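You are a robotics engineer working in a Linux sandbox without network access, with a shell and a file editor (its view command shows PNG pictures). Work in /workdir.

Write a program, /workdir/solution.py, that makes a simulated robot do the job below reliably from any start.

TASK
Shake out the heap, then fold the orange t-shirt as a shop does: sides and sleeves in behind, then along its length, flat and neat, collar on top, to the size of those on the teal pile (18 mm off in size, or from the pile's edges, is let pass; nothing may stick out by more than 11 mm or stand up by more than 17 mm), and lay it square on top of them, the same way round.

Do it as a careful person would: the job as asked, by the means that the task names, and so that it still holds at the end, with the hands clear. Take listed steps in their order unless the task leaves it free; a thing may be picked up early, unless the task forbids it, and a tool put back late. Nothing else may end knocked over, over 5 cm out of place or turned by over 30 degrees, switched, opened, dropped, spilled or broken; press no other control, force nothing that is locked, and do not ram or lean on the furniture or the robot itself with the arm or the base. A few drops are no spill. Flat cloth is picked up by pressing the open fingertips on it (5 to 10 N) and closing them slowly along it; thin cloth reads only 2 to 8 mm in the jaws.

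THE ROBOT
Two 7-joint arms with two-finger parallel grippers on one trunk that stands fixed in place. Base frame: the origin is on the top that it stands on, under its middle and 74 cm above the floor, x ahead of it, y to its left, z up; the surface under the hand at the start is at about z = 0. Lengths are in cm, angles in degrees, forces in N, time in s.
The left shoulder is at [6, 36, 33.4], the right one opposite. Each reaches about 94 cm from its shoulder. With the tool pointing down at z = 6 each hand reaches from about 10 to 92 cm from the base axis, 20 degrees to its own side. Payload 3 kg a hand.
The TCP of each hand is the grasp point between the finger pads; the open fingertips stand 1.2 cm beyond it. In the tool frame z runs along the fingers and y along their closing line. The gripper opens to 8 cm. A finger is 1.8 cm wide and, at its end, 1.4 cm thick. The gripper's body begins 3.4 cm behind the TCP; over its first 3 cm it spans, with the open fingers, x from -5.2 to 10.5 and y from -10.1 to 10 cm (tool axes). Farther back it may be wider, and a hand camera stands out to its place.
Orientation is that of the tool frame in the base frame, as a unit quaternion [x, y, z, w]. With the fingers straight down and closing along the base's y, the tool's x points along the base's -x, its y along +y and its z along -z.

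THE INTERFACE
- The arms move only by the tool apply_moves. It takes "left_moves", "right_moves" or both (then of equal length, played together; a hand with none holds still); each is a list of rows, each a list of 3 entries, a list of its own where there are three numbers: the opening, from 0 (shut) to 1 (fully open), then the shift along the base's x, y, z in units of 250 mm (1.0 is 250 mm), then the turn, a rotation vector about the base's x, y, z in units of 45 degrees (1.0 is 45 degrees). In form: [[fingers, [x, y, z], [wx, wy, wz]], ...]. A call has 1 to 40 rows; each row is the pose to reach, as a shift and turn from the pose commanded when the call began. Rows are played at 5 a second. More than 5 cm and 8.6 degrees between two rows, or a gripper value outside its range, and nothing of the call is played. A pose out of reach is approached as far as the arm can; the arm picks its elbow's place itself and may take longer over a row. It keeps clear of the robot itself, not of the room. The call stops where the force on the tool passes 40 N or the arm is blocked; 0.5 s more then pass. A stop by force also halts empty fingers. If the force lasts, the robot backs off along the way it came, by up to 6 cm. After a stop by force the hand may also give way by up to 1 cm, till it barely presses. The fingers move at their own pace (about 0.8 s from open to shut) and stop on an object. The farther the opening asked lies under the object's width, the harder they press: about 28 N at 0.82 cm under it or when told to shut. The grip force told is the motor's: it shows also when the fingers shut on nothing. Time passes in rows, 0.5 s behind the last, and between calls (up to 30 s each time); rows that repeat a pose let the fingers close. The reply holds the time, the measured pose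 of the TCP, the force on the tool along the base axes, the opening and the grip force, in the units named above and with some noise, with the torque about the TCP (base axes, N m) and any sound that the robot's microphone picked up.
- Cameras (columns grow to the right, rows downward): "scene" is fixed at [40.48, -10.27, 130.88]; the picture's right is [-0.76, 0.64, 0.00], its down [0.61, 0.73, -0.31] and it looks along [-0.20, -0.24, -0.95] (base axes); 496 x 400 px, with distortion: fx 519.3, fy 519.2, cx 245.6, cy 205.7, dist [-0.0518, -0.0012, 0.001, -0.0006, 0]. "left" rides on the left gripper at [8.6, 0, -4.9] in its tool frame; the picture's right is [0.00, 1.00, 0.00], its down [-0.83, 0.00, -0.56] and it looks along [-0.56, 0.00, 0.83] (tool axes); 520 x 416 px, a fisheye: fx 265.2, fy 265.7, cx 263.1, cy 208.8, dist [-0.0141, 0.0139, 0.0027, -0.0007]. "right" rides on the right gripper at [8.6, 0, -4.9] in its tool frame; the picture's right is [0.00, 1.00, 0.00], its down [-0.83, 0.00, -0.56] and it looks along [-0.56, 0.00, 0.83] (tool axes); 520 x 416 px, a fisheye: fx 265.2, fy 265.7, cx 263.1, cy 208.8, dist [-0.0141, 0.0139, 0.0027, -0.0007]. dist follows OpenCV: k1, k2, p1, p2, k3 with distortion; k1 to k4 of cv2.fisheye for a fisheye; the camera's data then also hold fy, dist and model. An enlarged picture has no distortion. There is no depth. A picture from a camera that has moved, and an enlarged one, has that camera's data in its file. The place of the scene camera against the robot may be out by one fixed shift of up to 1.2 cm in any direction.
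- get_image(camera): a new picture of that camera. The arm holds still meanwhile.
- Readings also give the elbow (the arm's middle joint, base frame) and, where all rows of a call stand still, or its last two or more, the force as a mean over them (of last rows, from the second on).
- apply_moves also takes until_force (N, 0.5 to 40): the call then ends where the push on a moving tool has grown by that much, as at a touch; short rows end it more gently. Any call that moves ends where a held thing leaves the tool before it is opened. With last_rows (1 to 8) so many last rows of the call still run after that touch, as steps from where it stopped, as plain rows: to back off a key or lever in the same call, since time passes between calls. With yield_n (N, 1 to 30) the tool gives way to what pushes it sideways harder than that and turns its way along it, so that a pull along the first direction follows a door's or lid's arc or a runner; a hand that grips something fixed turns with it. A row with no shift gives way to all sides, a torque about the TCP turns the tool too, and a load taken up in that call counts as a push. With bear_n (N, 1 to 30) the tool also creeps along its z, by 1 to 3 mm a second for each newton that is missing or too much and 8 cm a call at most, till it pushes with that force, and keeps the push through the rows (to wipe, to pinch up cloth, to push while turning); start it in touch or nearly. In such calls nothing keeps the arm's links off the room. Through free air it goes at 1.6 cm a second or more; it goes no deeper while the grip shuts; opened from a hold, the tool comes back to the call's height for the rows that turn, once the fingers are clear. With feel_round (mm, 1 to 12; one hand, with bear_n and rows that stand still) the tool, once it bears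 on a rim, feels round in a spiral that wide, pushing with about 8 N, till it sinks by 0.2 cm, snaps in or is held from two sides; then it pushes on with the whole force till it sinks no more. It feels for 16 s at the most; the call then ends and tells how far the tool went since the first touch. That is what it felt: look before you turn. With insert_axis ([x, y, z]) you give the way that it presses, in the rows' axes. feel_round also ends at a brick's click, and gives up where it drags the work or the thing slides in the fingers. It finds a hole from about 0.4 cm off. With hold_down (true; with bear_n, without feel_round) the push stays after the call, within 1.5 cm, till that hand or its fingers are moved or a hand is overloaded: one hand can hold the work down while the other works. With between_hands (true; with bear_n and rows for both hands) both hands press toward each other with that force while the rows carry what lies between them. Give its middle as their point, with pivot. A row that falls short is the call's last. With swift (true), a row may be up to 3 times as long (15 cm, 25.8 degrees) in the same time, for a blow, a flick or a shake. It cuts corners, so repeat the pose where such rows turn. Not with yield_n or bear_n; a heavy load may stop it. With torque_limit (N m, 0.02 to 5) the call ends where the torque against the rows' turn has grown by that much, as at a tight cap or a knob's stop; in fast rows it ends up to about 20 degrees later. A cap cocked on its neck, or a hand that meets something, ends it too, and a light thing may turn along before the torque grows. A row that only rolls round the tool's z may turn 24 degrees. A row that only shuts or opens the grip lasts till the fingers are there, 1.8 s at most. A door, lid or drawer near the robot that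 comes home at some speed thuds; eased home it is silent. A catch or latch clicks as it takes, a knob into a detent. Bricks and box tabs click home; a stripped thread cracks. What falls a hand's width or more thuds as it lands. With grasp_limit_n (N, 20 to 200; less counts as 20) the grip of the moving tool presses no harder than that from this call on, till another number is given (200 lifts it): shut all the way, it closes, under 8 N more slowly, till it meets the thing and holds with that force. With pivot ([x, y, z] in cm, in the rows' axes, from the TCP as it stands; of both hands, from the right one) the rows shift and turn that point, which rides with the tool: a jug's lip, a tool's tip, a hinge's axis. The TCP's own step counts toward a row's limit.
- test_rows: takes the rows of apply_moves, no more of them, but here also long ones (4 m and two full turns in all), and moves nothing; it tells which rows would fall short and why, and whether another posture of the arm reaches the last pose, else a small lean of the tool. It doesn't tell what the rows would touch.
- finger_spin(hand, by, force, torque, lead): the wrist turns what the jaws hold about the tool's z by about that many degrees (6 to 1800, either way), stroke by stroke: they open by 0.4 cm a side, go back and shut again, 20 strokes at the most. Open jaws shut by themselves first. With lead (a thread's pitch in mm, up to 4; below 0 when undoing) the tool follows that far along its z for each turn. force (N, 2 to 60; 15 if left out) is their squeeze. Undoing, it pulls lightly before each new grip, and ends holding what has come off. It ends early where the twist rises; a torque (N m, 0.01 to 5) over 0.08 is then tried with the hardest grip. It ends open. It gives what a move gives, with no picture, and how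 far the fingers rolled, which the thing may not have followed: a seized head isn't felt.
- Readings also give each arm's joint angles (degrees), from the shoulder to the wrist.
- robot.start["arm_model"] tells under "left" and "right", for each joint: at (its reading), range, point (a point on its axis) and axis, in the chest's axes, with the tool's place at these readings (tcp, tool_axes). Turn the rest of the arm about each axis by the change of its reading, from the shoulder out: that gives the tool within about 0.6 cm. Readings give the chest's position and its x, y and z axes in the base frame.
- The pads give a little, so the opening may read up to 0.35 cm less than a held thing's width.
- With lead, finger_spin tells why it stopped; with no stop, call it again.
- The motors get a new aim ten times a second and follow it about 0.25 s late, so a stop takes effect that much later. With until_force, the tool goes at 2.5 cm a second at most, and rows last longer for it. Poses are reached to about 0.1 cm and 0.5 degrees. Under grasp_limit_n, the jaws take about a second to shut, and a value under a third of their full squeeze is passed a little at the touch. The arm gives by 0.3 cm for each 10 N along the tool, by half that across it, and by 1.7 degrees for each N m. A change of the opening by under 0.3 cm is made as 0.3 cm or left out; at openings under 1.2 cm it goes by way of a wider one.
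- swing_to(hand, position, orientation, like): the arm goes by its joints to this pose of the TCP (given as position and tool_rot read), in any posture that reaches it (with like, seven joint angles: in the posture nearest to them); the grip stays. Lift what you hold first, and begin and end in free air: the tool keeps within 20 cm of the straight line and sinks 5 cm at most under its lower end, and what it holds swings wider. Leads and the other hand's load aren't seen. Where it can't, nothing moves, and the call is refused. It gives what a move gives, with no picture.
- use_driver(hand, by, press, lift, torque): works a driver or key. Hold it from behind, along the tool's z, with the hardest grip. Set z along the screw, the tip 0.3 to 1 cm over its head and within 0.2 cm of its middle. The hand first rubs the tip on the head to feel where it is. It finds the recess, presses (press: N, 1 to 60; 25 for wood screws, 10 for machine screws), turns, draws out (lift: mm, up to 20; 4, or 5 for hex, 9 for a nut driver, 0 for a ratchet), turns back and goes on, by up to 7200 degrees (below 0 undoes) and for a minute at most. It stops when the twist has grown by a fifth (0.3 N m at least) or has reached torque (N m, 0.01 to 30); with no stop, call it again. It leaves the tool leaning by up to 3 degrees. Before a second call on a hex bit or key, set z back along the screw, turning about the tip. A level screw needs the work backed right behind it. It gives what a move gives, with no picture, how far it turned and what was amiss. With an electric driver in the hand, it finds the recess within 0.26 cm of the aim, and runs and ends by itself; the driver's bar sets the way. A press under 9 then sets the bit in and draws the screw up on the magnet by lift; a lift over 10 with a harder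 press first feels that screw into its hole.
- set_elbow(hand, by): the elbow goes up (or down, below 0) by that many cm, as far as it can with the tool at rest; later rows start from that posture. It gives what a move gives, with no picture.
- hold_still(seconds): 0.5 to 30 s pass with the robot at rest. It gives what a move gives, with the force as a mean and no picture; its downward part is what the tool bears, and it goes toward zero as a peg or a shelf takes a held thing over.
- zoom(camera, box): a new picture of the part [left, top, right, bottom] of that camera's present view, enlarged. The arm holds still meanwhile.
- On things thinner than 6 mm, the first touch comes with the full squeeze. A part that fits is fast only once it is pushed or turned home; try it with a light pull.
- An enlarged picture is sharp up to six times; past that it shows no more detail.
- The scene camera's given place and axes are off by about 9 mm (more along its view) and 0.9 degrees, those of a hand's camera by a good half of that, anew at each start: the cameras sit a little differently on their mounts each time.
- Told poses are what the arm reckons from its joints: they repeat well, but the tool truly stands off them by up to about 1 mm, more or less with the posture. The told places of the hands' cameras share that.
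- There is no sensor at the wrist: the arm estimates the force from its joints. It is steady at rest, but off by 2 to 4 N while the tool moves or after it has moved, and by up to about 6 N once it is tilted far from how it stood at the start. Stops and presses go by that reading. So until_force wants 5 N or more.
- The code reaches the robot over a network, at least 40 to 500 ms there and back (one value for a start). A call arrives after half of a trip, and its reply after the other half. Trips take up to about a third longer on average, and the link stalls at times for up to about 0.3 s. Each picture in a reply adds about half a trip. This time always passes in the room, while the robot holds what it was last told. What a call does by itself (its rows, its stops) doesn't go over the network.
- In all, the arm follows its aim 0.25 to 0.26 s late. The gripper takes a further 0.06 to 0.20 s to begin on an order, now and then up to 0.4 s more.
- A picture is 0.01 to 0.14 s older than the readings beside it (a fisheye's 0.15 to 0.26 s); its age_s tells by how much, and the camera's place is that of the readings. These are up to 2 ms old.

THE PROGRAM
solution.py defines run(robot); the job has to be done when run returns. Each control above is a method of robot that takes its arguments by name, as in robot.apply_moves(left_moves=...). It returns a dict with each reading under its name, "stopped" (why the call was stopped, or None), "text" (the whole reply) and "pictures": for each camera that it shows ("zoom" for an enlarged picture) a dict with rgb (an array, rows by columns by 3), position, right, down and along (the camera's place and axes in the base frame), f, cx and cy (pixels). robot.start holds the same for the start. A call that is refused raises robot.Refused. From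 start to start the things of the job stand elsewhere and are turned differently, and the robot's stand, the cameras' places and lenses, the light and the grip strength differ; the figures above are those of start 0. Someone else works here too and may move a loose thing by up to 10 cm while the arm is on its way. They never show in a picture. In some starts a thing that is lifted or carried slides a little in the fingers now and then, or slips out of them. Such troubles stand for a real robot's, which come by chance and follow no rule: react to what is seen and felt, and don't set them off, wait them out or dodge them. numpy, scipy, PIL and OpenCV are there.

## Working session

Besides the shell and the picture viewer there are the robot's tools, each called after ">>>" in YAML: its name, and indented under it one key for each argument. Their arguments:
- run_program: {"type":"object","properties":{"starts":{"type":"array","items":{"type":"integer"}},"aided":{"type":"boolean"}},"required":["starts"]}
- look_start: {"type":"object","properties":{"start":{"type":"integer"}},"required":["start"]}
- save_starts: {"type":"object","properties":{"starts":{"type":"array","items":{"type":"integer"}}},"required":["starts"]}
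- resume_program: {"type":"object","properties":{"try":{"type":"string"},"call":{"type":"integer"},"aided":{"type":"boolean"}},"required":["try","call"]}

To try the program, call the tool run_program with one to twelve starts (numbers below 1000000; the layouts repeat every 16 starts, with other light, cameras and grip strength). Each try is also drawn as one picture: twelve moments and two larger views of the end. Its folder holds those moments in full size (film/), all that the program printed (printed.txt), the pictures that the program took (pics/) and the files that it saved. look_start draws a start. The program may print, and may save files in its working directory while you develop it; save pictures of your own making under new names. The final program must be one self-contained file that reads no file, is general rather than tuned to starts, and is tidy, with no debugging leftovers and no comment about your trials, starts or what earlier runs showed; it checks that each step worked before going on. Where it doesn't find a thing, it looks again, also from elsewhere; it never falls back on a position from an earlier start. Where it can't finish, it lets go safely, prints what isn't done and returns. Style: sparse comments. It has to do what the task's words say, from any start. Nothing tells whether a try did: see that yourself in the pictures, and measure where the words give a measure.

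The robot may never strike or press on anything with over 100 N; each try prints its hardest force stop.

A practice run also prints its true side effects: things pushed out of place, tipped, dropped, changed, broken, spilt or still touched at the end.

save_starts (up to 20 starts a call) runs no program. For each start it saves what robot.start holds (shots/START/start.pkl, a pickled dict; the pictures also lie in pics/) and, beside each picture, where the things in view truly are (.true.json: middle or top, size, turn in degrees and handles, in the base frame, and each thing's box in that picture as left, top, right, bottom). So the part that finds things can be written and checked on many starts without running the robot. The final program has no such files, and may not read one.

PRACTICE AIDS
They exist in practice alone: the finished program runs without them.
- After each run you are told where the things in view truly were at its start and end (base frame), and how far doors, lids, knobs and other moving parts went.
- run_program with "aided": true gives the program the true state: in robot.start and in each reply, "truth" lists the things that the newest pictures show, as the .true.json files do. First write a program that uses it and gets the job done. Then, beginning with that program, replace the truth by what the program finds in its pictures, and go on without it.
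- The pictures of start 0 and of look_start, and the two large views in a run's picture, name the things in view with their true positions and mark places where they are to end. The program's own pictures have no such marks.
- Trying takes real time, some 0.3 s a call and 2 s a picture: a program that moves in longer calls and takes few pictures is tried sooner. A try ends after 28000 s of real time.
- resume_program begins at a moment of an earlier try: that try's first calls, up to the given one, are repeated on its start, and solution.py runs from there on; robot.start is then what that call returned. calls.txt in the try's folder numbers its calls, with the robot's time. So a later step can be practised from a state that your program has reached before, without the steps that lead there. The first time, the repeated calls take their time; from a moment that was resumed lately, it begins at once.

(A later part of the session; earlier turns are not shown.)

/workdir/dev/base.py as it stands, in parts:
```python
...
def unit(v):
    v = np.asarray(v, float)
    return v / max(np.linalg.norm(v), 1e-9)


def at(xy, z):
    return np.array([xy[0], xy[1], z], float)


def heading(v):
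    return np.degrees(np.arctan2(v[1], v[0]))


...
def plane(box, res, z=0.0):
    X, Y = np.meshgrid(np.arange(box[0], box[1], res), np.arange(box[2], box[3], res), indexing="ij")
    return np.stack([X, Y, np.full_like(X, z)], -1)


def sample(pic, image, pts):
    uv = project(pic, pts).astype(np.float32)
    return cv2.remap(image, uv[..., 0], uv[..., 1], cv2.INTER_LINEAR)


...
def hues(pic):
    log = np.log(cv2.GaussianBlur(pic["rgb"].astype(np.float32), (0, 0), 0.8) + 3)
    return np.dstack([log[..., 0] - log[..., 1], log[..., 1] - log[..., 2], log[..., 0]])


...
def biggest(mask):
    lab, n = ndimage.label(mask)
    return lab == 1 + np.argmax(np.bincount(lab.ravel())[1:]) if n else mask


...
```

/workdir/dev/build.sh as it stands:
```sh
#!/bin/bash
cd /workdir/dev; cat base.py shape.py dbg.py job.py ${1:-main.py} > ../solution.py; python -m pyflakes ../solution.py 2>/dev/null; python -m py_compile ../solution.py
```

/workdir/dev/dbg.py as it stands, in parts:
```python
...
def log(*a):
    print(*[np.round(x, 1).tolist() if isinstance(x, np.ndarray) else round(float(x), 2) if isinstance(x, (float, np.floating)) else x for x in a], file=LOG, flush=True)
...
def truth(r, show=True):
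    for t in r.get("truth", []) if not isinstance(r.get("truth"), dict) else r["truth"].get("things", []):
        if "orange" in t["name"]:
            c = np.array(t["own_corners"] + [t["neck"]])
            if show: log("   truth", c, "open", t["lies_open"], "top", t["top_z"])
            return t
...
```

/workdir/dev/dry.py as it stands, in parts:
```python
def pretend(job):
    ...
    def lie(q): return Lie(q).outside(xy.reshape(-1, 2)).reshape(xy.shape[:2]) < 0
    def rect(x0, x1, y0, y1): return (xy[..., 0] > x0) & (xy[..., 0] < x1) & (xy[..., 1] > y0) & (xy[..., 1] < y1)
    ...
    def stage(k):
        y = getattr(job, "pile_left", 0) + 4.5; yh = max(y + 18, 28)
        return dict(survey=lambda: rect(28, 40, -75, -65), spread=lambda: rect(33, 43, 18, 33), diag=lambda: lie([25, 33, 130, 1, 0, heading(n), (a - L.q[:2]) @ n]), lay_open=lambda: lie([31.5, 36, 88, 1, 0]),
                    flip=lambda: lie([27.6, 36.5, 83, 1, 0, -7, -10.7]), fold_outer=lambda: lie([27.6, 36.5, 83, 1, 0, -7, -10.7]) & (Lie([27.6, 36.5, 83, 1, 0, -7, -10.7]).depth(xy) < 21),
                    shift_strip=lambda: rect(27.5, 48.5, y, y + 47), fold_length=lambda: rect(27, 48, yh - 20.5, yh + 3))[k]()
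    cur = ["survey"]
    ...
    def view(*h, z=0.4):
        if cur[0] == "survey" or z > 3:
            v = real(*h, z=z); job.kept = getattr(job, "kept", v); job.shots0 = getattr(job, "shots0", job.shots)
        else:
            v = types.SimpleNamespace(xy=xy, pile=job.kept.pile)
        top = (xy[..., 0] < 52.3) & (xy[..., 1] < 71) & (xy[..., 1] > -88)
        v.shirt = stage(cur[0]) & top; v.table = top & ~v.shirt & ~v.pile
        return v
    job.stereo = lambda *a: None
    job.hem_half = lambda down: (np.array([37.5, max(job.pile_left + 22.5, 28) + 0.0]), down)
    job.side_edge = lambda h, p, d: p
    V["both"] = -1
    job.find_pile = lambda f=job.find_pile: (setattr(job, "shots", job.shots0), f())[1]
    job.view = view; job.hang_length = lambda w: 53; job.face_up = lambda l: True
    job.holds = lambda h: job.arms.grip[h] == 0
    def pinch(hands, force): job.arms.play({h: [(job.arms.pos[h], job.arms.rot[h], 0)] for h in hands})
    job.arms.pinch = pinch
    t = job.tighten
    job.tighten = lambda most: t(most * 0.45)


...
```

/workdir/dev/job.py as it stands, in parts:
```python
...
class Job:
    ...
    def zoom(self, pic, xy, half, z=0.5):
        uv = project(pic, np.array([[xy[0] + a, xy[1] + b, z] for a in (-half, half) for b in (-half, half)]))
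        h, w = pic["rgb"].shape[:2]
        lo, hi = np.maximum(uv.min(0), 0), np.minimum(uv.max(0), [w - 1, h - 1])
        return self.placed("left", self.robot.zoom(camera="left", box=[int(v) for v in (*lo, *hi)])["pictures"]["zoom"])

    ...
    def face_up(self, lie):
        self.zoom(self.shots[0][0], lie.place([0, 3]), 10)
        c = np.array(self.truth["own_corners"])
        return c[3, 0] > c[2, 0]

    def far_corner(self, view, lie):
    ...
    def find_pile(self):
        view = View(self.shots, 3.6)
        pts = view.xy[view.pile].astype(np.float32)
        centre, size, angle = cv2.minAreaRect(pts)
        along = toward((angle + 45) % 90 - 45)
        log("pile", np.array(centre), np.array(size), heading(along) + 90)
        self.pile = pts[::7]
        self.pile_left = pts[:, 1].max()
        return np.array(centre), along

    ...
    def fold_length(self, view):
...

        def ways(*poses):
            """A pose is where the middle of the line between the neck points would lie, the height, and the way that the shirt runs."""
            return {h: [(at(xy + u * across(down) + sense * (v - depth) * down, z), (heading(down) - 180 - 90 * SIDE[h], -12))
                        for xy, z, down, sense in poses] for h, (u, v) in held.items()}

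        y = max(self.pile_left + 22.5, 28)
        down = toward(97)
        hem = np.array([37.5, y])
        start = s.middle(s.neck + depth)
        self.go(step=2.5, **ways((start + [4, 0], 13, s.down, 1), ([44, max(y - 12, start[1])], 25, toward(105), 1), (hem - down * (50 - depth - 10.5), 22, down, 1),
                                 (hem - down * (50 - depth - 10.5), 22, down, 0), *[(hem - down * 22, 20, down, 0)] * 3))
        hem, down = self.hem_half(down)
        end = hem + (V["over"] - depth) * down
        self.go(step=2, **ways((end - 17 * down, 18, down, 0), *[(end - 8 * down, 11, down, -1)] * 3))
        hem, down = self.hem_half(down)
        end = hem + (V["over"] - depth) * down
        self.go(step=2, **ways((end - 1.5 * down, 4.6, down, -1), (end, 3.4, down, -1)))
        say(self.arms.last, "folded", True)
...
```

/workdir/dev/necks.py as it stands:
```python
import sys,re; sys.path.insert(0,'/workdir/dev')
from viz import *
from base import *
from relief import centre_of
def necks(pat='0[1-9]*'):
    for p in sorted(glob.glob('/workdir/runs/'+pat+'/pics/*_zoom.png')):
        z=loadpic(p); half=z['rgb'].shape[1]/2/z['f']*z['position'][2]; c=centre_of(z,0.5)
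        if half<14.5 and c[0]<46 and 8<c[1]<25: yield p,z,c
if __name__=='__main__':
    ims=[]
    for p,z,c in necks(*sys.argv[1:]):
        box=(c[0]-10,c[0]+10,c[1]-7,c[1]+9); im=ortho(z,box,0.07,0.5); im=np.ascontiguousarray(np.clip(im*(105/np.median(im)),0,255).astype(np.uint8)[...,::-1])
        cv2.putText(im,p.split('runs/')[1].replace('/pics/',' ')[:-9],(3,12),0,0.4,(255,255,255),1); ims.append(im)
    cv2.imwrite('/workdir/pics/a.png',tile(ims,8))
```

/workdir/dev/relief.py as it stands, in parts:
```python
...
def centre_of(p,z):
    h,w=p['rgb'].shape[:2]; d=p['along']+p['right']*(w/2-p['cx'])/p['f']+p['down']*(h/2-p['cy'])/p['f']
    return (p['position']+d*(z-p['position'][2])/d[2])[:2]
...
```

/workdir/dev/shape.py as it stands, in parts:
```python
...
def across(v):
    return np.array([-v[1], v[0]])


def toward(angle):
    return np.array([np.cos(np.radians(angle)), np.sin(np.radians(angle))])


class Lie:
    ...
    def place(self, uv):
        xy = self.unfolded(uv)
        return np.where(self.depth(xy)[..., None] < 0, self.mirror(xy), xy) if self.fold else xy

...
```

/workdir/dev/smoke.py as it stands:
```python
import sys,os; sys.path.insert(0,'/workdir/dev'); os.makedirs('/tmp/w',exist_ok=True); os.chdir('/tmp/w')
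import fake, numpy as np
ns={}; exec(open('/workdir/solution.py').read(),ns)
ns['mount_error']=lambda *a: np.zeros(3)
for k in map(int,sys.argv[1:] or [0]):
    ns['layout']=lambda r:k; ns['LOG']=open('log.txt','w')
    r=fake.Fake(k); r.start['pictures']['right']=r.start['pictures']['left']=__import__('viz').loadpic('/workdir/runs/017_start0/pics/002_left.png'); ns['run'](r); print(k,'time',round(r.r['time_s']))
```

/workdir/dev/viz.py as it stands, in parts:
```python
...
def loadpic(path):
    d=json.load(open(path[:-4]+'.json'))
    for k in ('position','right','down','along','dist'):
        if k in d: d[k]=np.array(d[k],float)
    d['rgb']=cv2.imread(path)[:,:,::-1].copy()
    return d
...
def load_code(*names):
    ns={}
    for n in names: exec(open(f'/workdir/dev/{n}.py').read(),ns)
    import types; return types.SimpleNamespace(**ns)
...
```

View /workdir/pics/a.png

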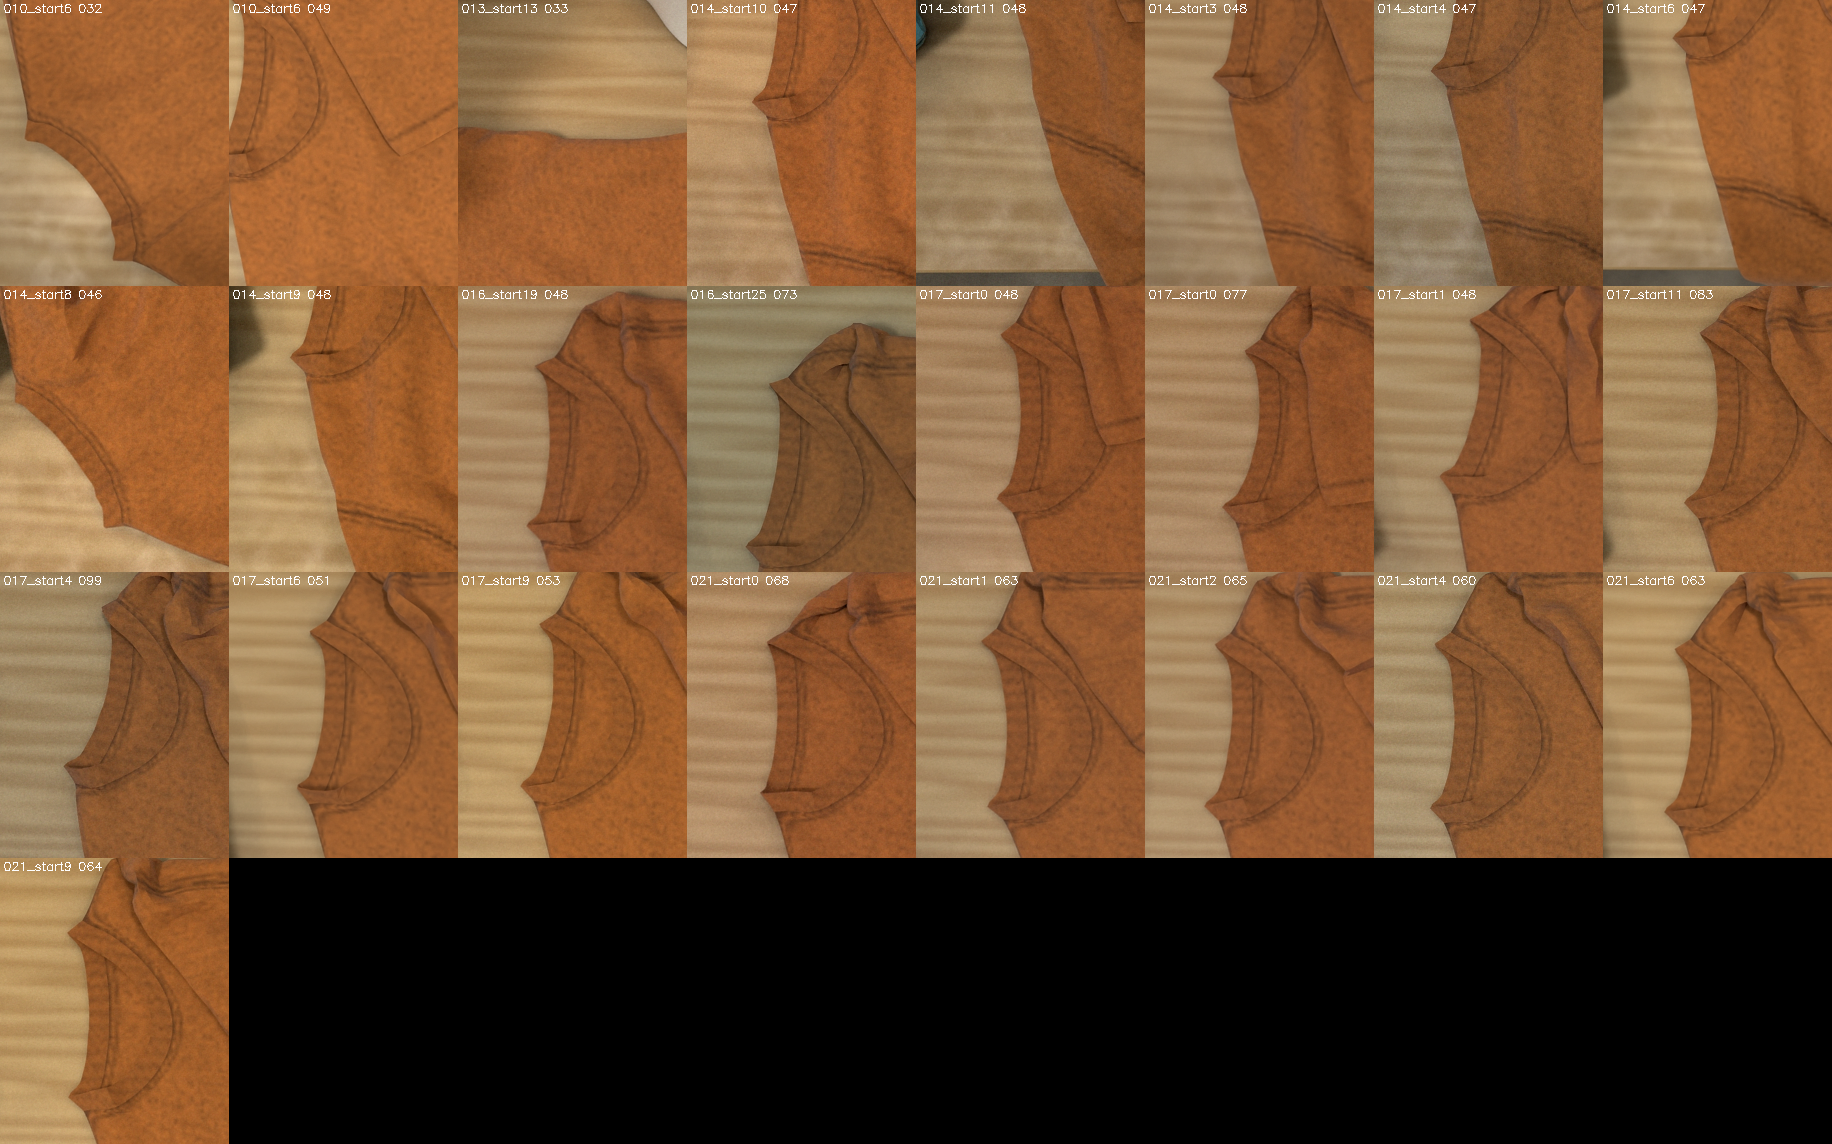

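```bash
cd /workdir; cat >> dev/shape.py <<'E'


def neckline(pic, neck, down, z):
    """How clearly the deep seam of a front collar shows below about this middle of the neck, against the cloth's grain."""
    res = 0.08
    U, V = np.mgrid[-11:11:res, -1:12:res]
    u = np.linspace(-5.2, 5.2, 100)
    best = 0
    for turn in range(-15, 16, 5):
        d = toward(heading(down) + turn)
        xy = neck + U[..., None] * across(d) + V[..., None] * d
        grey = np.log(sample(pic, pic["rgb"], np.dstack([xy, np.full_like(U, z)])).sum(2) + 10.0)
        dark = np.clip(ndimage.gaussian_filter(grey, 6) - ndimage.gaussian_filter(grey, 1.8), -0.04, 0.04)
        for bend in (0.7, 0.85, 1, 1.15):
            arc = np.round(np.c_[u + 5.2, 4 - 6.1 * bend * np.abs(u / 6.8) ** 2.2] / res).astype(int)
            parts = np.array([np.mean([dark[i:i + 140, j + 20:j + 105] for i, j in part], 0) for part in np.split(arc, 5)])
            grain = 1.48 * np.median(np.abs(parts - np.median(parts)))
            best = max(best, np.sort(ndimage.maximum_filter(parts, (1, 3, 3)), 0)[:4].mean(0).max() / grain)
    return best
E
cat > /tmp/c.py <<'E'
import sys,re,time; sys.path.insert(0,'/workdir/dev')
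from viz import *
from necks import necks
from relief import centre_of
S=load_code('base','shape')
from base import *
def neck_of(z,c,half,top=0.5):
    box=(c[0]-half,c[0]+half,c[1]-half-8,c[1]+half); P=plane(box,0.2,top); h=sample(z,hues(z),P)
    return P,h
pos=[];neg=[]
for p,z,c in necks():
    if p[14:17] in('016','017','021'):
        pos.append(S.neckline(z,c+[0.5,-2.5],np.array([0,1.]),0.5)); 
print('front',np.round(pos,1))
pp=[];pn=[]
for p in sorted(glob.glob('/workdir/runs/02[0-3]*/pics/*_zoom.png')):
    z=loadpic(p); half=z['rgb'].shape[1]/2/z['f']*z['position'][2]; c=centre_of(z,0.5)
    if 18<half<19.5 and c[0]<28 and c[1]>20:
        P,h=neck_of(z,c,16); m=biggest(ndimage.binary_opening((h[...,0]>np.median(h[60:100,100:140,0])-0.15)&(h[...,2]>2.3),iterations=2)); pts=P[m][:,:2]
        y=pts[:,1].min(); x=pts[pts[:,1]<y+5][:,0].mean()
        neg.append(S.neckline(z,np.array([x,y]),S.toward(85),0.5))
    if c[1]<0:
        P,h=neck_of(z,c,20,4); m=biggest(ndimage.binary_opening(h[...,0]<-0.2,iterations=2)); pts=P[m][:,:2].astype(np.float32)
        if len(pts)<10000: continue
        ce,size,ang=cv2.minAreaRect(pts); al=S.toward((ang+45)%90-45); t=time.time()
        r=[S.neckline(z,np.array(ce)-11.5*S.toward(heading(al)+k),S.toward(heading(al)+k),4) for k in (0,90,180,270)]; pp.append(r[0]); pn.append(max(r[1:]))
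print('back',np.round(neg,1)); print('pile',np.round(pp,1)); print('pile other',np.round(pn,1),(time.time()-t)/4)
E
python /tmp/c.py
```

```text
front [3.3 3.5 2.8 2.8 3.9 3.2 3.3 3.6 3.9 4.1 3.8 4.1 3.9 3.7 3.8]
back [0.9 1.  0.9 0.9 0.8 1.  1.  0.9 2.4 2.7 2.4 2.4 2.7]
pile [4.5 4.5 4.7 4.4 4.3 4.1 4.7 4.9 4.9 4.9 4.8 4.7 4.5 4.4 4.5 4.5 4.6 4.5
 4.9 4.4 4.7 4.6 4.5]
pile other [2.1 2.1 2.3 2.3 2.  2.1 2.2 2.3 2.1 2.3 2.3 2.3 2.3 2.  2.3 2.2 2.4 2.3
 2.3 2.2 2.3 2.1 2.2] 0.14845746755599976
```

```bash
cd /workdir; cat > /tmp/d.py <<'E'
import sys,re,time; sys.path.insert(0,'/workdir/dev')
from viz import *
from necks import necks
from relief import centre_of
S=load_code('base','shape')
from base import *
toward,across=S.toward,S.across
cases={'front':[],'back':[],'pile':[],'other':[]}
for p,z,c in necks():
    if p[14:17] in('016','017','021'): cases['front'].append((z,c+[0.5,-2.5],toward(90),0.5))
z=loadpic('/workdir/runs/010_start6/pics/032_zoom.png'); c=centre_of(z,0.5); cases['back'].append((z,c+[3.3,-2],toward(125),0.5))
z=loadpic('/workdir/runs/014_start8/pics/046_zoom.png'); c=centre_of(z,0.5); cases['back'].append((z,c+[2.5,-2.7],toward(125),0.5))
for p in sorted(glob.glob('/workdir/runs/0[12]*/pics/*_zoom.png')):
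    z=loadpic(p); half=z['rgb'].shape[1]/2/z['f']*z['position'][2]; c=centre_of(z,0.5)
    if 18<half<19.5 and c[0]<28 and c[1]>20:
        P=plane((c[0]-16,c[0]+16,c[1]-24,c[1]+16),0.2,0.5); h=sample(z,hues(z),P)
        m=biggest(ndimage.binary_opening((h[...,0]>np.median(h[60:100,100:140,0])-0.15)&(h[...,2]>2.3),iterations=2)); pts=P[m][:,:2]
        y=pts[:,1].min(); x=pts[pts[:,1]<y+5][:,0].mean()
        cases['back'].append((z,np.array([x,y]),toward(85),0.5))
    if c[1]<0 and p[14:17] in ('019','021','020'):
        P=plane((c[0]-20,c[0]+20,c[1]-20,c[1]+20),0.2,4); h=sample(z,hues(z),P); m=biggest(ndimage.binary_opening(h[...,0]<-0.2,iterations=2)); pts=P[m][:,:2].astype(np.float32)
        if len(pts)<10000: continue
        ce,size,ang=cv2.minAreaRect(pts); al=(ang+45)%90-45
        for k in (0,180): cases['pile' if k==0 else 'other'].append((z,np.array(ce)-11.5*toward(al+k),toward(al+k),4))
def neckline(pic, neck, down, z, s1=1.8,s2=4,clip=0.03,n=5,keep=4,tol=3):
    res = 0.08
    U, V = np.mgrid[-10:10:res, 0:11:res]
    u = np.linspace(-5.2, 5.2, 100)
    best = 0
    for turn in range(-12, 13, 4):
        d = toward(heading(down) + turn)
        xy = neck + U[..., None] * across(d) + V[..., None] * d
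        grey = np.log(sample(pic, pic["rgb"], np.dstack([xy, np.full_like(U, z)])).sum(2) + 10.0)
        fine=ndimage.gaussian_filter(grey, s1)
        for bend in (0.7, 0.85, 1, 1.15):
            arc = np.round(np.c_[u + 5.2, 4.2 - 6.1 * bend * np.abs(u / 6.8) ** 2.2] / res).astype(int)+[8,8]
            parts=[]
            for part in np.split(arc, n):
                m=np.mean([fine[i-8:i + 118, j-8:j + 76] for i, j in part], 0)
                a,b=np.round(across(unit(part[-1]-part[0]))*s2*1.5).astype(int)
                c=m[8:-8,8:-8]; H,W=c.shape
                parts.append(np.minimum(m[8+a:8+a+H,8+b:8+b+W],m[8-a:8-a+H,8-b:8-b+W])-c)
            parts=ndimage.maximum_filter(np.array(parts),(1,tol,tol))
            best=max(best,np.minimum(np.sort(parts,0)[:keep] if keep<0 else parts,clip).mean(0).max()/clip)
    return best
for kw in (dict(),dict(clip=0.05),dict(clip=0.05,s1=1.3),dict(clip=0.05,s2=5),dict(clip=0.05,tol=1),dict(clip=0.05,n=10,tol=3),dict(clip=0.07,s1=1.3,tol=3,s2=5)):
    r={k:np.sort([neckline(*c,**kw) for c in v]) for k,v in cases.items()}
    print(kw,'front',r['front'][:4].round(2),'back',r['back'][-5:].round(2),'pile',r['pile'][:2].round(2),'other',r['other'][-2:].round(2))
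E
python /tmp/d.py
```

```text
Traceback (most recent call last):
  File "/tmp/d.py", line 47, in <module>
    r={k:np.sort([neckline(*c,**kw) for c in v]) for k,v in cases.items()}
                  ~~~~~~~~^^^^^^^^^
  File "/tmp/d.py", line 39, in neckline
    m=np.mean([fine[i-8:i + 118, j-8:j + 76] for i, j in part], 0)
ValueError: setting an array element with a sequence. The requested array has an inhomogeneous shape after 1 dimensions. The detected shape was (20,) + inhomogeneous part.
```

```bash
cd /workdir; sed -i 's/i + 118/i + 110/' /tmp/d.py; time python /tmp/d.py
```

```text
{} front [1. 1. 1. 1.] back [0.69 0.76 0.89 0.94 1.  ] pile [1. 1.] other [0.64 0.68]
{'clip': 0.05} front [0.92 0.96 1.   1.  ] back [0.52 0.66 0.76 0.77 0.89] pile [1. 1.] other [0.39 0.41]
{'clip': 0.05, 's1': 1.3} front [0.98 1.   1.   1.  ] back [0.58 0.68 0.8  0.81 0.95] pile [1. 1.] other [0.46 0.51]
{'clip': 0.05, 's2': 5} front [0.99 1.   1.   1.  ] back [0.63 0.69 0.84 0.9  0.92] pile [1. 1.] other [0.41 0.47]
{'clip': 0.05, 'tol': 1} front [0.68 0.72 1.   1.  ] back [0.46 0.51 0.59 0.59 0.67] pile [1. 1.] other [0.31 0.33]
{'clip': 0.05, 'n': 10, 'tol': 3} front [0.74 0.83 1.   1.  ] back [0.5  0.59 0.61 0.63 0.65] pile [0.98 0.98] other [0.38 0.39]
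{'clip': 0.07, 's1': 1.3, 'tol': 3, 's2': 5} front [0.88 0.94 1.   1.  ] back [0.54 0.67 0.8  0.8  0.89] pile [0.99 0.99] other [0.35 0.37]
real	1m14.498s
user	1m14.393s
sys	0m0.288s
```

```bash
cd /workdir; python - <<'E'
s=open('dev/shape.py').read()
s=s[:s.index('def neckline')]+'''def neckline(pic, neck, down, z):
    """How well the deep seam of a front collar shows below about this middle of the neck, from 0 to 1; only one half of it is looked at."""
    res = 0.08
    U, V = np.mgrid[-9.4:3.4:res, -1.2:11:res]
    u = np.linspace(-6.2, 0, 90)
    best = 0
    for turn in range(-12, 13, 4):
        d = toward(heading(down) + turn)
        xy = neck + U[..., None] * across(d) + V[..., None] * d
        grey = ndimage.gaussian_filter(np.log(sample(pic, pic["rgb"], np.dstack([xy, np.full_like(U, z)])).sum(2) + 10.0), 1.6)
        for bend in (0.75, 0.87, 1, 1.12):
            arc = np.round(np.c_[u + 6.2, 5.7 - 6.1 * bend * np.abs(u / 6.8) ** 2.2] / res).astype(int)
            parts = []
            for part in np.split(arc, 6):
                mean = np.mean([grey[i:i + 80, j:j + 80] for i, j in part], 0)
                step = np.round(across(unit(part[-1] - part[0])) * 6).astype(int)
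                beside = np.minimum(np.roll(mean, step, (0, 1)), np.roll(mean, -step, (0, 1)))
                parts.append(ndimage.maximum_filter(beside - mean, 3)[8:-8, 8:-8])
            best = max(best, np.minimum(np.array(parts) / 0.06, 1).mean(0).max())
    return best
'''
open('dev/shape.py','w').write(s)
s=open('/tmp/d.py').read()
s=s[:s.index('def neckline')]+'''
t=time.time()
for k,v in cases.items(): print(k,np.array([S.neckline(*c) for c in v]).round(2))
print((time.time()-t)/sum(map(len,cases.values())))
'''
open('/tmp/d.py','w').write(s)
E
python /tmp/d.py
```

```text
front [1.   1.   1.   0.88 1.   1.   1.   1.   1.   1.   1.   1.   1.   1.
 1.  ]
back [0.31 0.28 0.13 0.1  0.11 0.09 0.1  0.1  0.14 0.1  0.1  0.11 0.12 0.16
 0.09 0.1  0.1  0.14 0.14 0.79 0.8  0.79 1.   0.87]
pile [0.99 0.99 0.95 0.99 1.   1.   0.98 0.98 0.99 0.97 0.95 1.   1.   1.
 0.99 1.   1.   1.   0.99 0.98 1.   1.   1.   1.   1.   1.   1.   1.
 0.97]
other [0.28 0.27 0.36 0.31 0.23 0.25 0.24 0.28 0.28 0.25 0.32 0.31 0.45 0.39
 0.22 0.26 0.3  0.3  0.27 0.26 0.26 0.25 0.21 0.15 0.32 0.3  0.23 0.34
 0.24]
0.07410737902847762
```

```bash
cd /workdir; python - <<'E'
s=open('dev/job.py').read()
s=s.replace('''        self.zoom(self.shots[0][0], lie.place([0, 3]), 10)
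        c = np.array(self.truth["own_corners"])
        return c[3, 0] > c[2, 0]
''','''        score = neckline(self.zoom(self.shots[0][0], lie.place([0, 3]), 10), lie.place([0, 0]), lie.down, 0.5)
        log("FACE", score, "true", self.truth and self.truth["own_corners"][3][0] > self.truth["own_corners"][2][0])
        return score > 0.65
''')
s=s.replace('''        along = toward((angle + 45) % 90 - 45)
        log("pile", np.array(centre), np.array(size), heading(along) + 90)
''','''        close = self.zoom(self.shots[0][0], centre, 16, 4)
        scores = [neckline(close, centre - 11.5 * toward(angle + turn), toward(angle + turn), 4) for turn in range(0, 360, 90)]
        along = toward(angle + 90 * np.argmax(scores))
        log("pile", np.array(centre), np.array(size), heading(along) + 90, np.array(scores) * 10)
''')
s=s.replace("hem = np.array([37.5, y])","hem = np.array([35.3, y])").replace("([44, max(y - 12, start[1])], 25","([41.5, max(y - 12, start[1])], 25")
open('dev/job.py','w').write(s)
s=open('dev/dry.py').read()
s=s.replace("np.array([37.5, max(job.pile_left + 22.5, 28) + 0.0])","np.array([37.3, max(job.pile_left + 22.5, 28) + 0.0])")
s=s.replace('''    job.find_pile = lambda f=job.find_pile: (setattr(job, "shots", job.shots0), f())[1]
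''','').replace("if cur[0] == \"survey\" or z > 3:","if cur[0] == \"survey\" or z > 1.2:").replace('fold_length=lambda: rect(27, 48, yh - 20.5, yh + 3)','fold_length=lambda: rect(27.5, 48.5, yh - 20, yh + 4)').replace('yh = max(y + 18, 28)','yh = max(y + 18, 28)')
open('dev/dry.py','w').write(s)
E
dev/build.sh dry.py; python dev/smoke.py 1; tail -3 /tmp/w/log.txt | cut -c1-200; cat dev/show.sh; ls runs/033_start2 runs/021_start0; nproc
```

```text
1 time 207
    joints [38.7, 20.8, 4.4, 87.5, -1.5, 71.8, 43.4] [-20.3, -20.9, 0.0, 140.8, 0.0, 60.1, -20.3]
stacked real 5 sim 198.8 L [31.9, -0.8, 6.9] 0.4 [0.0, 0.0, 0.0] R [26.1, -15.4, 6.9] 0.4 [0.0, 0.0, 0.0] 
    joints [38.7, 20.8, 4.4, 87.5, -1.5, 71.8, 43.4] [-20.3, -20.9, 0.0, 140.8, 0.0, 60.1, -20.3]
#!/bin/bash
# usage: show.sh RUN [grep-pattern]
for d in /workdir/runs/$1_start*; do echo "== $(basename $d)"; grep -E "${2:-.}" $d/log.txt | sed 's/out of reach, approached as far as the arm can//g; s/the arm would meet the other arm/MEET/g; s/real [0-9]* //; s/, /,/g' | cut -c1-${3:-260}; done
runs/021_start0:
calls.txt
film
film.png
log.txt
pics
printed.txt
solution.py

runs/033_start2:
calls.txt
film
film.png
log.txt
pics
printed.txt
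solution.py
2
```

>>> run_program:
  starts: [1,2,3,6,8,9,10,11,12,13,14,15]
  aided: true

```text
start 1: the program ran to its end; ended at 235 s after 103 calls; force stops 0; side effects: none; picture: runs/034_start1/film.png
truly, at the start (base frame, cm): orange t-shirt middle [26.2, -45.4, 3.6], its own corners (two of the hem, then the upper outer ends) [[26.6, -38.1, 0.3], [28.3, -46.6, 2.0], [16.1, -47.0, 0.1], [33.9, -40.0, 0.1]], the middle of its top edge [21.4, -54.7, 0.3], 17% lying open; folded teal t-shirt middle [32.4, -6.4, 3.1], turned 115.0 degrees; folded teal t-shirt middle [31.6, -7.3, 1.0], turned 112.0 degrees
truly, at the end (base frame, cm): orange t-shirt middle [26.2, -45.4, 3.6], its own corners (two of the hem, then the upper outer ends) [[26.6, -38.1, 0.3], [28.3, -46.6, 2.0], [16.1, -47.0, 0.1], [33.9, -40.0, 0.1]], the middle of its top edge [21.4, -54.7, 0.3], 17% lying open; folded teal t-shirt middle [32.4, -6.4, 3.1], turned 115.0 degrees; folded teal t-shirt middle [31.6, -7.3, 1.0], turned 112.0 degrees

start 2: the program ran to its end; ended at 223 s after 102 calls; force stops 0; side effects: none; picture: runs/034_start2/film.png
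truly, at the start (base frame, cm): orange t-shirt middle [26.2, -45.4, 3.6], its own corners (two of the hem, then the upper outer ends) [[26.6, -38.1, 0.3], [28.3, -46.6, 2.0], [16.1, -47.0, 0.1], [33.9, -40.0, 0.1]], the middle of its top edge [21.4, -54.7, 0.3], 17% lying open; folded teal t-shirt middle [28.8, -6.2, 3.1], turned 95.0 degrees; folded teal t-shirt middle [27.6, -7.0, 1.0], turned 93.0 degrees
truly, at the end (base frame, cm): orange t-shirt middle [26.2, -45.4, 3.6], its own corners (two of the hem, then the upper outer ends) [[26.6, -38.1, 0.3], [28.3, -46.6, 2.0], [16.1, -47.0, 0.1], [33.9, -40.0, 0.1]], the middle of its top edge [21.4, -54.7, 0.3], 17% lying open; folded teal t-shirt middle [28.8, -6.2, 3.1], turned 95.0 degrees; folded teal t-shirt middle [27.6, -7.0, 1.0], turned 93.0 degrees
setback a place was out of reach

start 3: the program ran to its end; ended at 243 s after 102 calls; force stops 0; side effects: none; picture: runs/034_start3/film.png
truly, at the start (base frame, cm): orange t-shirt middle [26.2, -45.4, 3.6], its own corners (two of the hem, then the upper outer ends) [[26.6, -38.1, 0.3], [28.3, -46.6, 2.0], [16.1, -47.0, 0.1], [33.9, -40.0, 0.1]], the middle of its top edge [21.4, -54.7, 0.3], 17% lying open; folded teal t-shirt middle [33.7, -15.7, 3.1], turned 91.0 degrees; folded teal t-shirt middle [32.9, -16.2, 1.0], turned 88.0 degrees
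truly, at the end (base frame, cm): orange t-shirt middle [26.2, -45.4, 3.6], its own corners (two of the hem, then the upper outer ends) [[26.6, -38.1, 0.3], [28.3, -46.6, 2.0], [16.1, -47.0, 0.1], [33.9, -40.0, 0.1]], the middle of its top edge [21.4, -54.7, 0.3], 17% lying open; folded teal t-shirt middle [33.7, -15.7, 3.1], turned 91.0 degrees; folded teal t-shirt middle [32.9, -16.2, 1.0], turned 88.0 degrees

start 6: the program ran to its end; ended at 239 s after 103 calls; force stops 0; side effects: none; picture: runs/034_start6/film.png
truly, at the start (base frame, cm): orange t-shirt middle [26.2, -45.4, 3.6], its own corners (two of the hem, then the upper outer ends) [[26.6, -38.1, 0.3], [28.3, -46.6, 2.0], [16.1, -47.0, 0.1], [33.9, -40.0, 0.1]], the middle of its top edge [21.4, -54.7, 0.3], 17% lying open; folded teal t-shirt middle [32.5, -4.5, 3.1], turned 107.0 degrees; folded teal t-shirt middle [31.5, -5.8, 1.0], turned 104.0 degrees
truly, at the end (base frame, cm): orange t-shirt middle [26.2, -45.4, 3.6], its own corners (two of the hem, then the upper outer ends) [[26.6, -38.1, 0.3], [28.3, -46.6, 2.0], [16.1, -47.0, 0.1], [33.9, -40.0, 0.1]], the middle of its top edge [21.4, -54.7, 0.3], 17% lying open; folded teal t-shirt middle [32.6, -3.9, 3.1], turned 107.0 degrees; folded teal t-shirt middle [31.6, -5.3, 1.0], turned 104.0 degrees

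start 8: the program ran to its end; ended at 244 s after 106 calls; force stops 0; side effects: none; picture: runs/034_start8/film.png
truly, at the start (base frame, cm): orange t-shirt middle [26.2, -45.4, 3.6], its own corners (two of the hem, then the upper outer ends) [[26.6, -38.1, 0.3], [28.3, -46.6, 2.0], [16.1, -47.0, 0.1], [33.9, -40.0, 0.1]], the middle of its top edge [21.4, -54.7, 0.3], 17% lying open; folded teal t-shirt middle [29.1, -6.9, 3.1], turned 117.0 degrees; folded teal t-shirt middle [28.4, -7.7, 1.0], turned 114.0 degrees
truly, at the end (base frame, cm): orange t-shirt middle [26.2, -45.4, 3.6], its own corners (two of the hem, then the upper outer ends) [[26.6, -38.1, 0.3], [28.3, -46.6, 2.0], [16.1, -47.0, 0.1], [33.9, -40.0, 0.1]], the middle of its top edge [21.4, -54.7, 0.3], 17% lying open; folded teal t-shirt middle [29.4, -6.3, 3.1], turned 118.0 degrees; folded teal t-shirt middle [28.7, -7.2, 1.0], turned 115.0 degrees

start 9: the program ran to its end; ended at 252 s after 105 calls; force stops 0; side effects: none; picture: runs/034_start9/film.png
truly, at the start (base frame, cm): orange t-shirt middle [26.2, -45.4, 3.6], its own corners (two of the hem, then the upper outer ends) [[26.6, -38.1, 0.3], [28.3, -46.6, 2.0], [16.1, -47.0, 0.1], [33.9, -40.0, 0.1]], the middle of its top edge [21.4, -54.7, 0.3], 17% lying open; folded teal t-shirt middle [27.8, -6.1, 3.1], turned 111.0 degrees; folded teal t-shirt middle [27.0, -7.2, 1.0], turned 108.0 degrees
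truly, at the end (base frame, cm): orange t-shirt middle [26.2, -45.4, 3.6], its own corners (two of the hem, then the upper outer ends) [[26.6, -38.1, 0.3], [28.3, -46.6, 2.0], [16.1, -47.0, 0.1], [33.9, -40.0, 0.1]], the middle of its top edge [21.4, -54.7, 0.3], 17% lying open; folded teal t-shirt middle [28.2, -5.4, 3.1], turned 112.0 degrees; folded teal t-shirt middle [27.3, -6.5, 1.0], turned 109.0 degrees

start 10: the program ran to its end; ended at 256 s after 103 calls; force stops 0; side effects: none; picture: runs/034_start10/film.png
truly, at the start (base frame, cm): orange t-shirt middle [26.2, -45.4, 3.6], its own corners (two of the hem, then the upper outer ends) [[26.6, -38.1, 0.3], [28.3, -46.6, 2.0], [16.1, -47.0, 0.1], [33.9, -40.0, 0.1]], the middle of its top edge [21.4, -54.7, 0.3], 17% lying open; folded teal t-shirt middle [29.6, -9.3, 3.1], turned 78.0 degrees; folded teal t-shirt middle [28.7, -9.0, 1.0], turned 75.0 degrees
truly, at the end (base frame, cm): orange t-shirt middle [26.2, -45.4, 3.6], its own corners (two of the hem, then the upper outer ends) [[26.6, -38.1, 0.3], [28.3, -46.6, 2.0], [16.1, -47.0, 0.1], [33.9, -40.0, 0.1]], the middle of its top edge [21.4, -54.7, 0.3], 17% lying open; folded teal t-shirt middle [29.6, -9.3, 3.1], turned 78.0 degrees; folded teal t-shirt middle [28.7, -9.0, 1.0], turned 75.0 degrees

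start 11: the program ran to its end; ended at 268 s after 103 calls; force stops 0; side effects: none; picture: runs/034_start11/film.png
truly, at the start (base frame, cm): orange t-shirt middle [26.2, -45.4, 3.6], its own corners (two of the hem, then the upper outer ends) [[26.6, -38.1, 0.3], [28.3, -46.6, 2.0], [16.1, -47.0, 0.1], [33.9, -40.0, 0.1]], the middle of its top edge [21.4, -54.7, 0.3], 17% lying open; folded teal t-shirt middle [30.3, -5.4, 3.1], turned 116.0 degrees; folded teal t-shirt middle [29.6, -6.2, 1.0], turned 113.0 degrees
truly, at the end (base frame, cm): orange t-shirt middle [26.2, -45.4, 3.6], its own corners (two of the hem, then the upper outer ends) [[26.6, -38.1, 0.3], [28.3, -46.6, 2.0], [16.1, -47.0, 0.1], [33.9, -40.0, 0.1]], the middle of its top edge [21.4, -54.7, 0.3], 17% lying open; folded teal t-shirt middle [30.5, -4.8, 3.1], turned 117.0 degrees; folded teal t-shirt middle [29.8, -5.6, 1.0], turned 114.0 degrees

start 12: the program ran to its end; ended at 249 s after 103 calls; force stops 0; side effects: none; picture: runs/034_start12/film.png
truly, at the start (base frame, cm): orange t-shirt middle [26.2, -45.4, 3.6], its own corners (two of the hem, then the upper outer ends) [[26.6, -38.1, 0.3], [28.3, -46.6, 2.0], [16.1, -47.0, 0.1], [33.9, -40.0, 0.1]], the middle of its top edge [21.4, -54.7, 0.3], 17% lying open; folded teal t-shirt middle [31.0, -14.9, 3.1], turned 82.0 degrees; folded teal t-shirt middle [30.1, -14.5, 1.0], turned 79.0 degrees
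truly, at the end (base frame, cm): orange t-shirt middle [26.2, -45.4, 3.6], its own corners (two of the hem, then the upper outer ends) [[26.6, -38.1, 0.3], [28.3, -46.6, 2.0], [16.1, -47.0, 0.1], [33.9, -40.0, 0.1]], the middle of its top edge [21.4, -54.7, 0.3], 17% lying open; folded teal t-shirt middle [31.0, -14.9, 3.1], turned 82.0 degrees; folded teal t-shirt middle [30.1, -14.5, 1.0], turned 79.0 degrees

start 13: the program ran to its end; ended at 235 s after 103 calls; force stops 0; side effects: none; picture: runs/034_start13/film.png
truly, at the start (base frame, cm): orange t-shirt middle [26.2, -45.4, 3.6], its own corners (two of the hem, then the upper outer ends) [[26.6, -38.1, 0.3], [28.3, -46.6, 2.0], [16.1, -47.0, 0.1], [33.9, -40.0, 0.1]], the middle of its top edge [21.4, -54.7, 0.3], 17% lying open; folded teal t-shirt middle [32.9, -14.5, 3.1], turned 70.0 degrees; folded teal t-shirt middle [31.9, -14.7, 1.0], turned 67.0 degrees
truly, at the end (base frame, cm): orange t-shirt middle [26.2, -45.4, 3.6], its own corners (two of the hem, then the upper outer ends) [[26.6, -38.1, 0.3], [28.3, -46.6, 2.0], [16.1, -47.0, 0.1], [33.9, -40.0, 0.1]], the middle of its top edge [21.4, -54.7, 0.3], 17% lying open; folded teal t-shirt middle [32.9, -14.5, 3.1], turned 70.0 degrees; folded teal t-shirt middle [31.9, -14.7, 1.0], turned 67.0 degrees

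start 14: the program ran to its end; ended at 239 s after 103 calls; force stops 0; side effects: none; picture: runs/034_start14/film.png
truly, at the start (base frame, cm): orange t-shirt middle [26.2, -45.4, 3.6], its own corners (two of the hem, then the upper outer ends) [[26.6, -38.1, 0.3], [28.3, -46.6, 2.0], [16.1, -47.0, 0.1], [33.9, -40.0, 0.1]], the middle of its top edge [21.4, -54.7, 0.3], 17% lying open; folded teal t-shirt middle [35.1, -14.7, 3.1], turned 91.0 degrees; folded teal t-shirt middle [34.2, -15.1, 1.0], turned 88.0 degrees
truly, at the end (base frame, cm): orange t-shirt middle [26.2, -45.4, 3.6], its own corners (two of the hem, then the upper outer ends) [[26.6, -38.1, 0.3], [28.3, -46.6, 2.0], [16.1, -47.0, 0.1], [33.9, -40.0, 0.1]], the middle of its top edge [21.4, -54.7, 0.3], 17% lying open; folded teal t-shirt middle [35.1, -14.7, 3.1], turned 91.0 degrees; folded teal t-shirt middle [34.2, -15.1, 1.0], turned 88.0 degrees

start 15: the program ran to its end; ended at 268 s after 103 calls; force stops 0; side effects: none; picture: runs/034_start15/film.png
truly, at the start (base frame, cm): orange t-shirt middle [26.2, -45.4, 3.6], its own corners (two of the hem, then the upper outer ends) [[26.6, -38.1, 0.3], [28.3, -46.6, 2.0], [16.1, -47.0, 0.1], [33.9, -40.0, 0.1]], the middle of its top edge [21.4, -54.7, 0.3], 17% lying open; folded teal t-shirt middle [32.2, -14.9, 3.1], turned 121.0 degrees; folded teal t-shirt middle [31.6, -15.8, 1.0], turned 118.0 degrees
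truly, at the end (base frame, cm): orange t-shirt middle [26.2, -45.4, 3.6], its own corners (two of the hem, then the upper outer ends) [[26.6, -38.1, 0.3], [28.3, -46.6, 2.0], [16.1, -47.0, 0.1], [33.9, -40.0, 0.1]], the middle of its top edge [21.4, -54.7, 0.3], 17% lying open; folded teal t-shirt middle [32.2, -14.9, 3.1], turned 121.0 degrees; folded teal t-shirt middle [31.6, -15.8, 1.0], turned 118.0 degrees
```

```bash
cd /workdir; for d in runs/034_*; do echo "== $d"; grep -E "^mount|^pile \[|SHORT|SETBACK|Traceback|refused|posture|^stacked" $d/log.txt | cut -c1-200; done
```

```text
== runs/034_start1
mount left [-1.1, 3.7, -2.2]
mount right [11.2, 1.8, -0.1]
posture left [79.3, 70.8, -126.2, 106.9, 38.3, 131.0, -52.4]
posture right [-114.2, 73.2, 133.6, 146.2, -44.4, 97.2, -3.2]
pile [31.7, -6.8] [23.2, 20.7] 114.54 [9.3, 3.1, 2.8, 5.1]
stacked real 305 sim 225.9 L [25.5, -0.7, 6.9] 0.0 [0.9, 1.9, -1.6] R [32.1, -15.0, 7.0] 0.0 [-0.6, -0.1, 0.9] 
== runs/034_start10
mount left [0.5, -8.3, -5.6]
mount right [4.7, 2.0, -6.5]
posture right [-114.2, 73.3, 133.7, 146.3, -44.5, 97.2, -3.3]
posture left [-24.2, -18.9, 23.1, 112.7, 6.5, 106.6, -2.7]
pile [30.0, -9.5] [20.6, 23.1] 77.83 [3.2, 3.3, 4.8, 10.0]
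stacked real 312 sim 244.8 L [28.5, -0.8, 6.9] 0.0 [-0.6, -1.0, -0.5] R [25.3, -16.3, 7.0] 0.0 [1.1, 0.9, -2.2] 
== runs/034_start11
mount left [-2.7, 3.2, 6.7]
mount right [0.9, 3.3, 9.3]
posture left [79.5, 70.4, -126.1, 107.1, 38.4, 130.8, -52.2]
posture right [-112.5, 74.4, 133.1, 145.9, -45.4, 98.4, -2.3]
pile [29.9, -5.0] [23.3, 20.8] 117.05 [9.2, 4.7, 2.9, 5.3]
stacked real 357 sim 257.6 L [23.4, 0.8, 7.0] 0.0 [0.5, -0.3, 1.0] R [30.6, -13.3, 6.9] 0.0 [1.1, -0.3, 0.8] 
== runs/034_start12
mount left [1.7, -3.3, 0.5]
mount right [-3.7, -1.1, 0.7]
posture left [78.4, 71.8, -126.7, 106.9, 39.1, 131.8, -53.4]
posture right [-114.7, 72.9, 133.6, 146.3, -44.0, 96.7, -3.9]
pile [30.6, -14.9] [20.7, 23.0] 80.54 [2.8, 2.8, 3.7, 9.5]
stacked real 317 sim 239.4 L [28.8, -6.3, 6.9] 0.0 [0.4, -0.7, -1.2] R [26.3, -21.9, 7.0] 0.0 [-1.1, 0.4, -1.5] 
== runs/034_start13
mount left [-6.3, 0.4, -2.7]
mount right [5.9, 5.4, -1.4]
posture right [-114.1, 72.9, 133.5, 146.1, -44.3, 97.0, -3.2]
posture left [-27.5, -19.0, 26.1, 112.2, 6.8, 107.1, -3.2]
pile [32.5, -14.7] [20.7, 23.2] 68.88 [4.0, 3.0, 5.3, 10.0]
stacked real 294 sim 226.5 L [32.4, -5.9, 6.9] 0.0 [-1.0, 1.6, -0.1] R [26.7, -20.8, 6.8] 0.0 [1.4, -1.1, 0.4] 
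== runs/034_start14
mount left [3.2, 3.6, -11.1]
mount right [5.9, 9.7, -0.4]
posture left [79.8, 70.2, -126.0, 107.2, 38.2, 130.5, -52.1]
posture right [-114.1, 73.1, 133.5, 146.2, -44.5, 97.2, -3.0]
pile [34.7, -14.9] [23.0, 20.6] 90.0 [9.0, 3.2, 3.2, 4.8]
stacked real 296 sim 230.2 L [31.5, -6.7, 6.9] 0.0 [-1.6, 0.5, 2.6] R [31.5, -22.6, 6.9] 0.0 [0.7, -1.5, -0.1] 
== runs/034_start15
mount left [3.6, -3.2, -1.6]
mount right [1.5, 1.8, 1.5]
posture left [79.1, 70.8, -126.3, 106.9, 38.5, 131.1, -52.6]
posture right [-118.1, 69.5, 134.8, 146.7, -41.8, 94.0, -6.1]
pile [32.0, -14.4] [23.0, 20.6] 121.22 [6.8, 4.2, 3.8, 5.9]
stacked real 323 sim 256.7 L [25.0, -9.1, 6.9] 0.0 [1.1, -0.7, 1.3] R [33.2, -22.7, 6.8] 0.0 [-0.8, 0.6, 0.2] 
== runs/034_start2
mount left [-2.0, 0.5, -3.4]
mount right [12.5, 4.3, -20.0]
posture left [79.3, 70.9, -126.4, 107.1, 38.4, 131.1, -52.8]
posture right [-113.2, 73.8, 133.3, 145.9, -44.7, 98.1, -2.8]
pile [29.0, -6.3] [23.0, 20.6] 95.44 [9.6, 3.1, 2.9, 4.6]
stacked real 294 sim 221.0 L [25.1, 1.6, 6.9] 0.0 [1.5, 0.7, 2.0] R [26.5, -14.2, 6.9] 0.0 [0.9, -1.2, -0.5] 
SHORT real 297 sim 222.4 L [25.0, 2.2, 6.9] 2.79 [-0.1, 1.5, 0.5] R [26.6, -14.4, 6.8] 2.79 [-0.8, -1.0, -2.4] 
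SETBACK a place was out of reach
== runs/034_start3
mount left [-1.8, 5.8, 2.2]
mount right [4.1, -3.0, 2.1]
posture right [-112.4, 74.5, 133.0, 145.7, -45.2, 98.7, -2.1]
pile [34.1, -15.8] [23.0, 20.4] 90.0 [8.2, 2.9, 2.6, 3.0]
stacked real 301 sim 232.4 L [30.9, -7.6, 6.9] 0.0 [-1.3, 1.4, -2.3] R [31.0, -23.4, 6.9] 0.0 [1.9, -1.8, 1.5] 
== runs/034_start6
mount left [4.3, 0.8, -7.0]
mount right [9.6, 4.0, -2.2]
posture left [79.5, 70.3, -126.1, 107.0, 38.2, 130.9, -52.4]
posture right [-115.0, 72.5, 133.8, 146.4, -44.1, 96.4, -3.8]
pile [32.5, -3.8] [23.0, 20.6] 106.26 [9.8, 3.2, 2.6, 5.8]
stacked real 324 sim 229.6 L [27.1, 3.1, 6.9] 0.0 [-1.6, -0.6, 0.7] R [31.4, -12.1, 6.9] 0.0 [-0.7, -0.5, 0.5] 
== runs/034_start8
mount left [4.9, -0.5, -2.2]
mount right None
mount right [0.0, 0.5, -6.4]
posture left [81.8, 67.8, -125.4, 107.5, 37.1, 128.9, -49.9]
posture left [-43.3, -22.8, 38.2, 112.2, 10.5, 107.9, -8.8]
posture right [-108.5, 78.8, 132.4, 145.5, -47.8, 102.2, 1.2]
pile [29.6, -5.6] [22.9, 20.5] 117.76 [8.4, 4.1, 3.3, 4.2]
stacked real 326 sim 235.0 L [23.0, 0.1, 6.9] 0.0 [-0.6, 1.6, 0.2] R [30.4, -13.9, 6.8] 0.0 [0.6, -0.2, -1.2] 
== runs/034_start9
mount left [-0.1, 3.4, 0.3]
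mount right None
mount right [5.4, 1.7, -12.6]
posture left [79.2, 70.7, -126.2, 106.8, 38.4, 131.2, -52.8]
posture right [25.8, -47.9, -23.5, 149.8, -17.9, 76.2, -31.2]
pile [28.2, -5.4] [23.1, 20.7] 112.62 [9.8, 4.0, 3.3, 4.4]
stacked real 336 sim 242.4 L [22.1, 0.9, 6.9] 0.0 [1.1, 0.1, -0.5] R [28.2, -13.6, 6.9] 0.0 [-0.3, 1.6, 0.4] 
```

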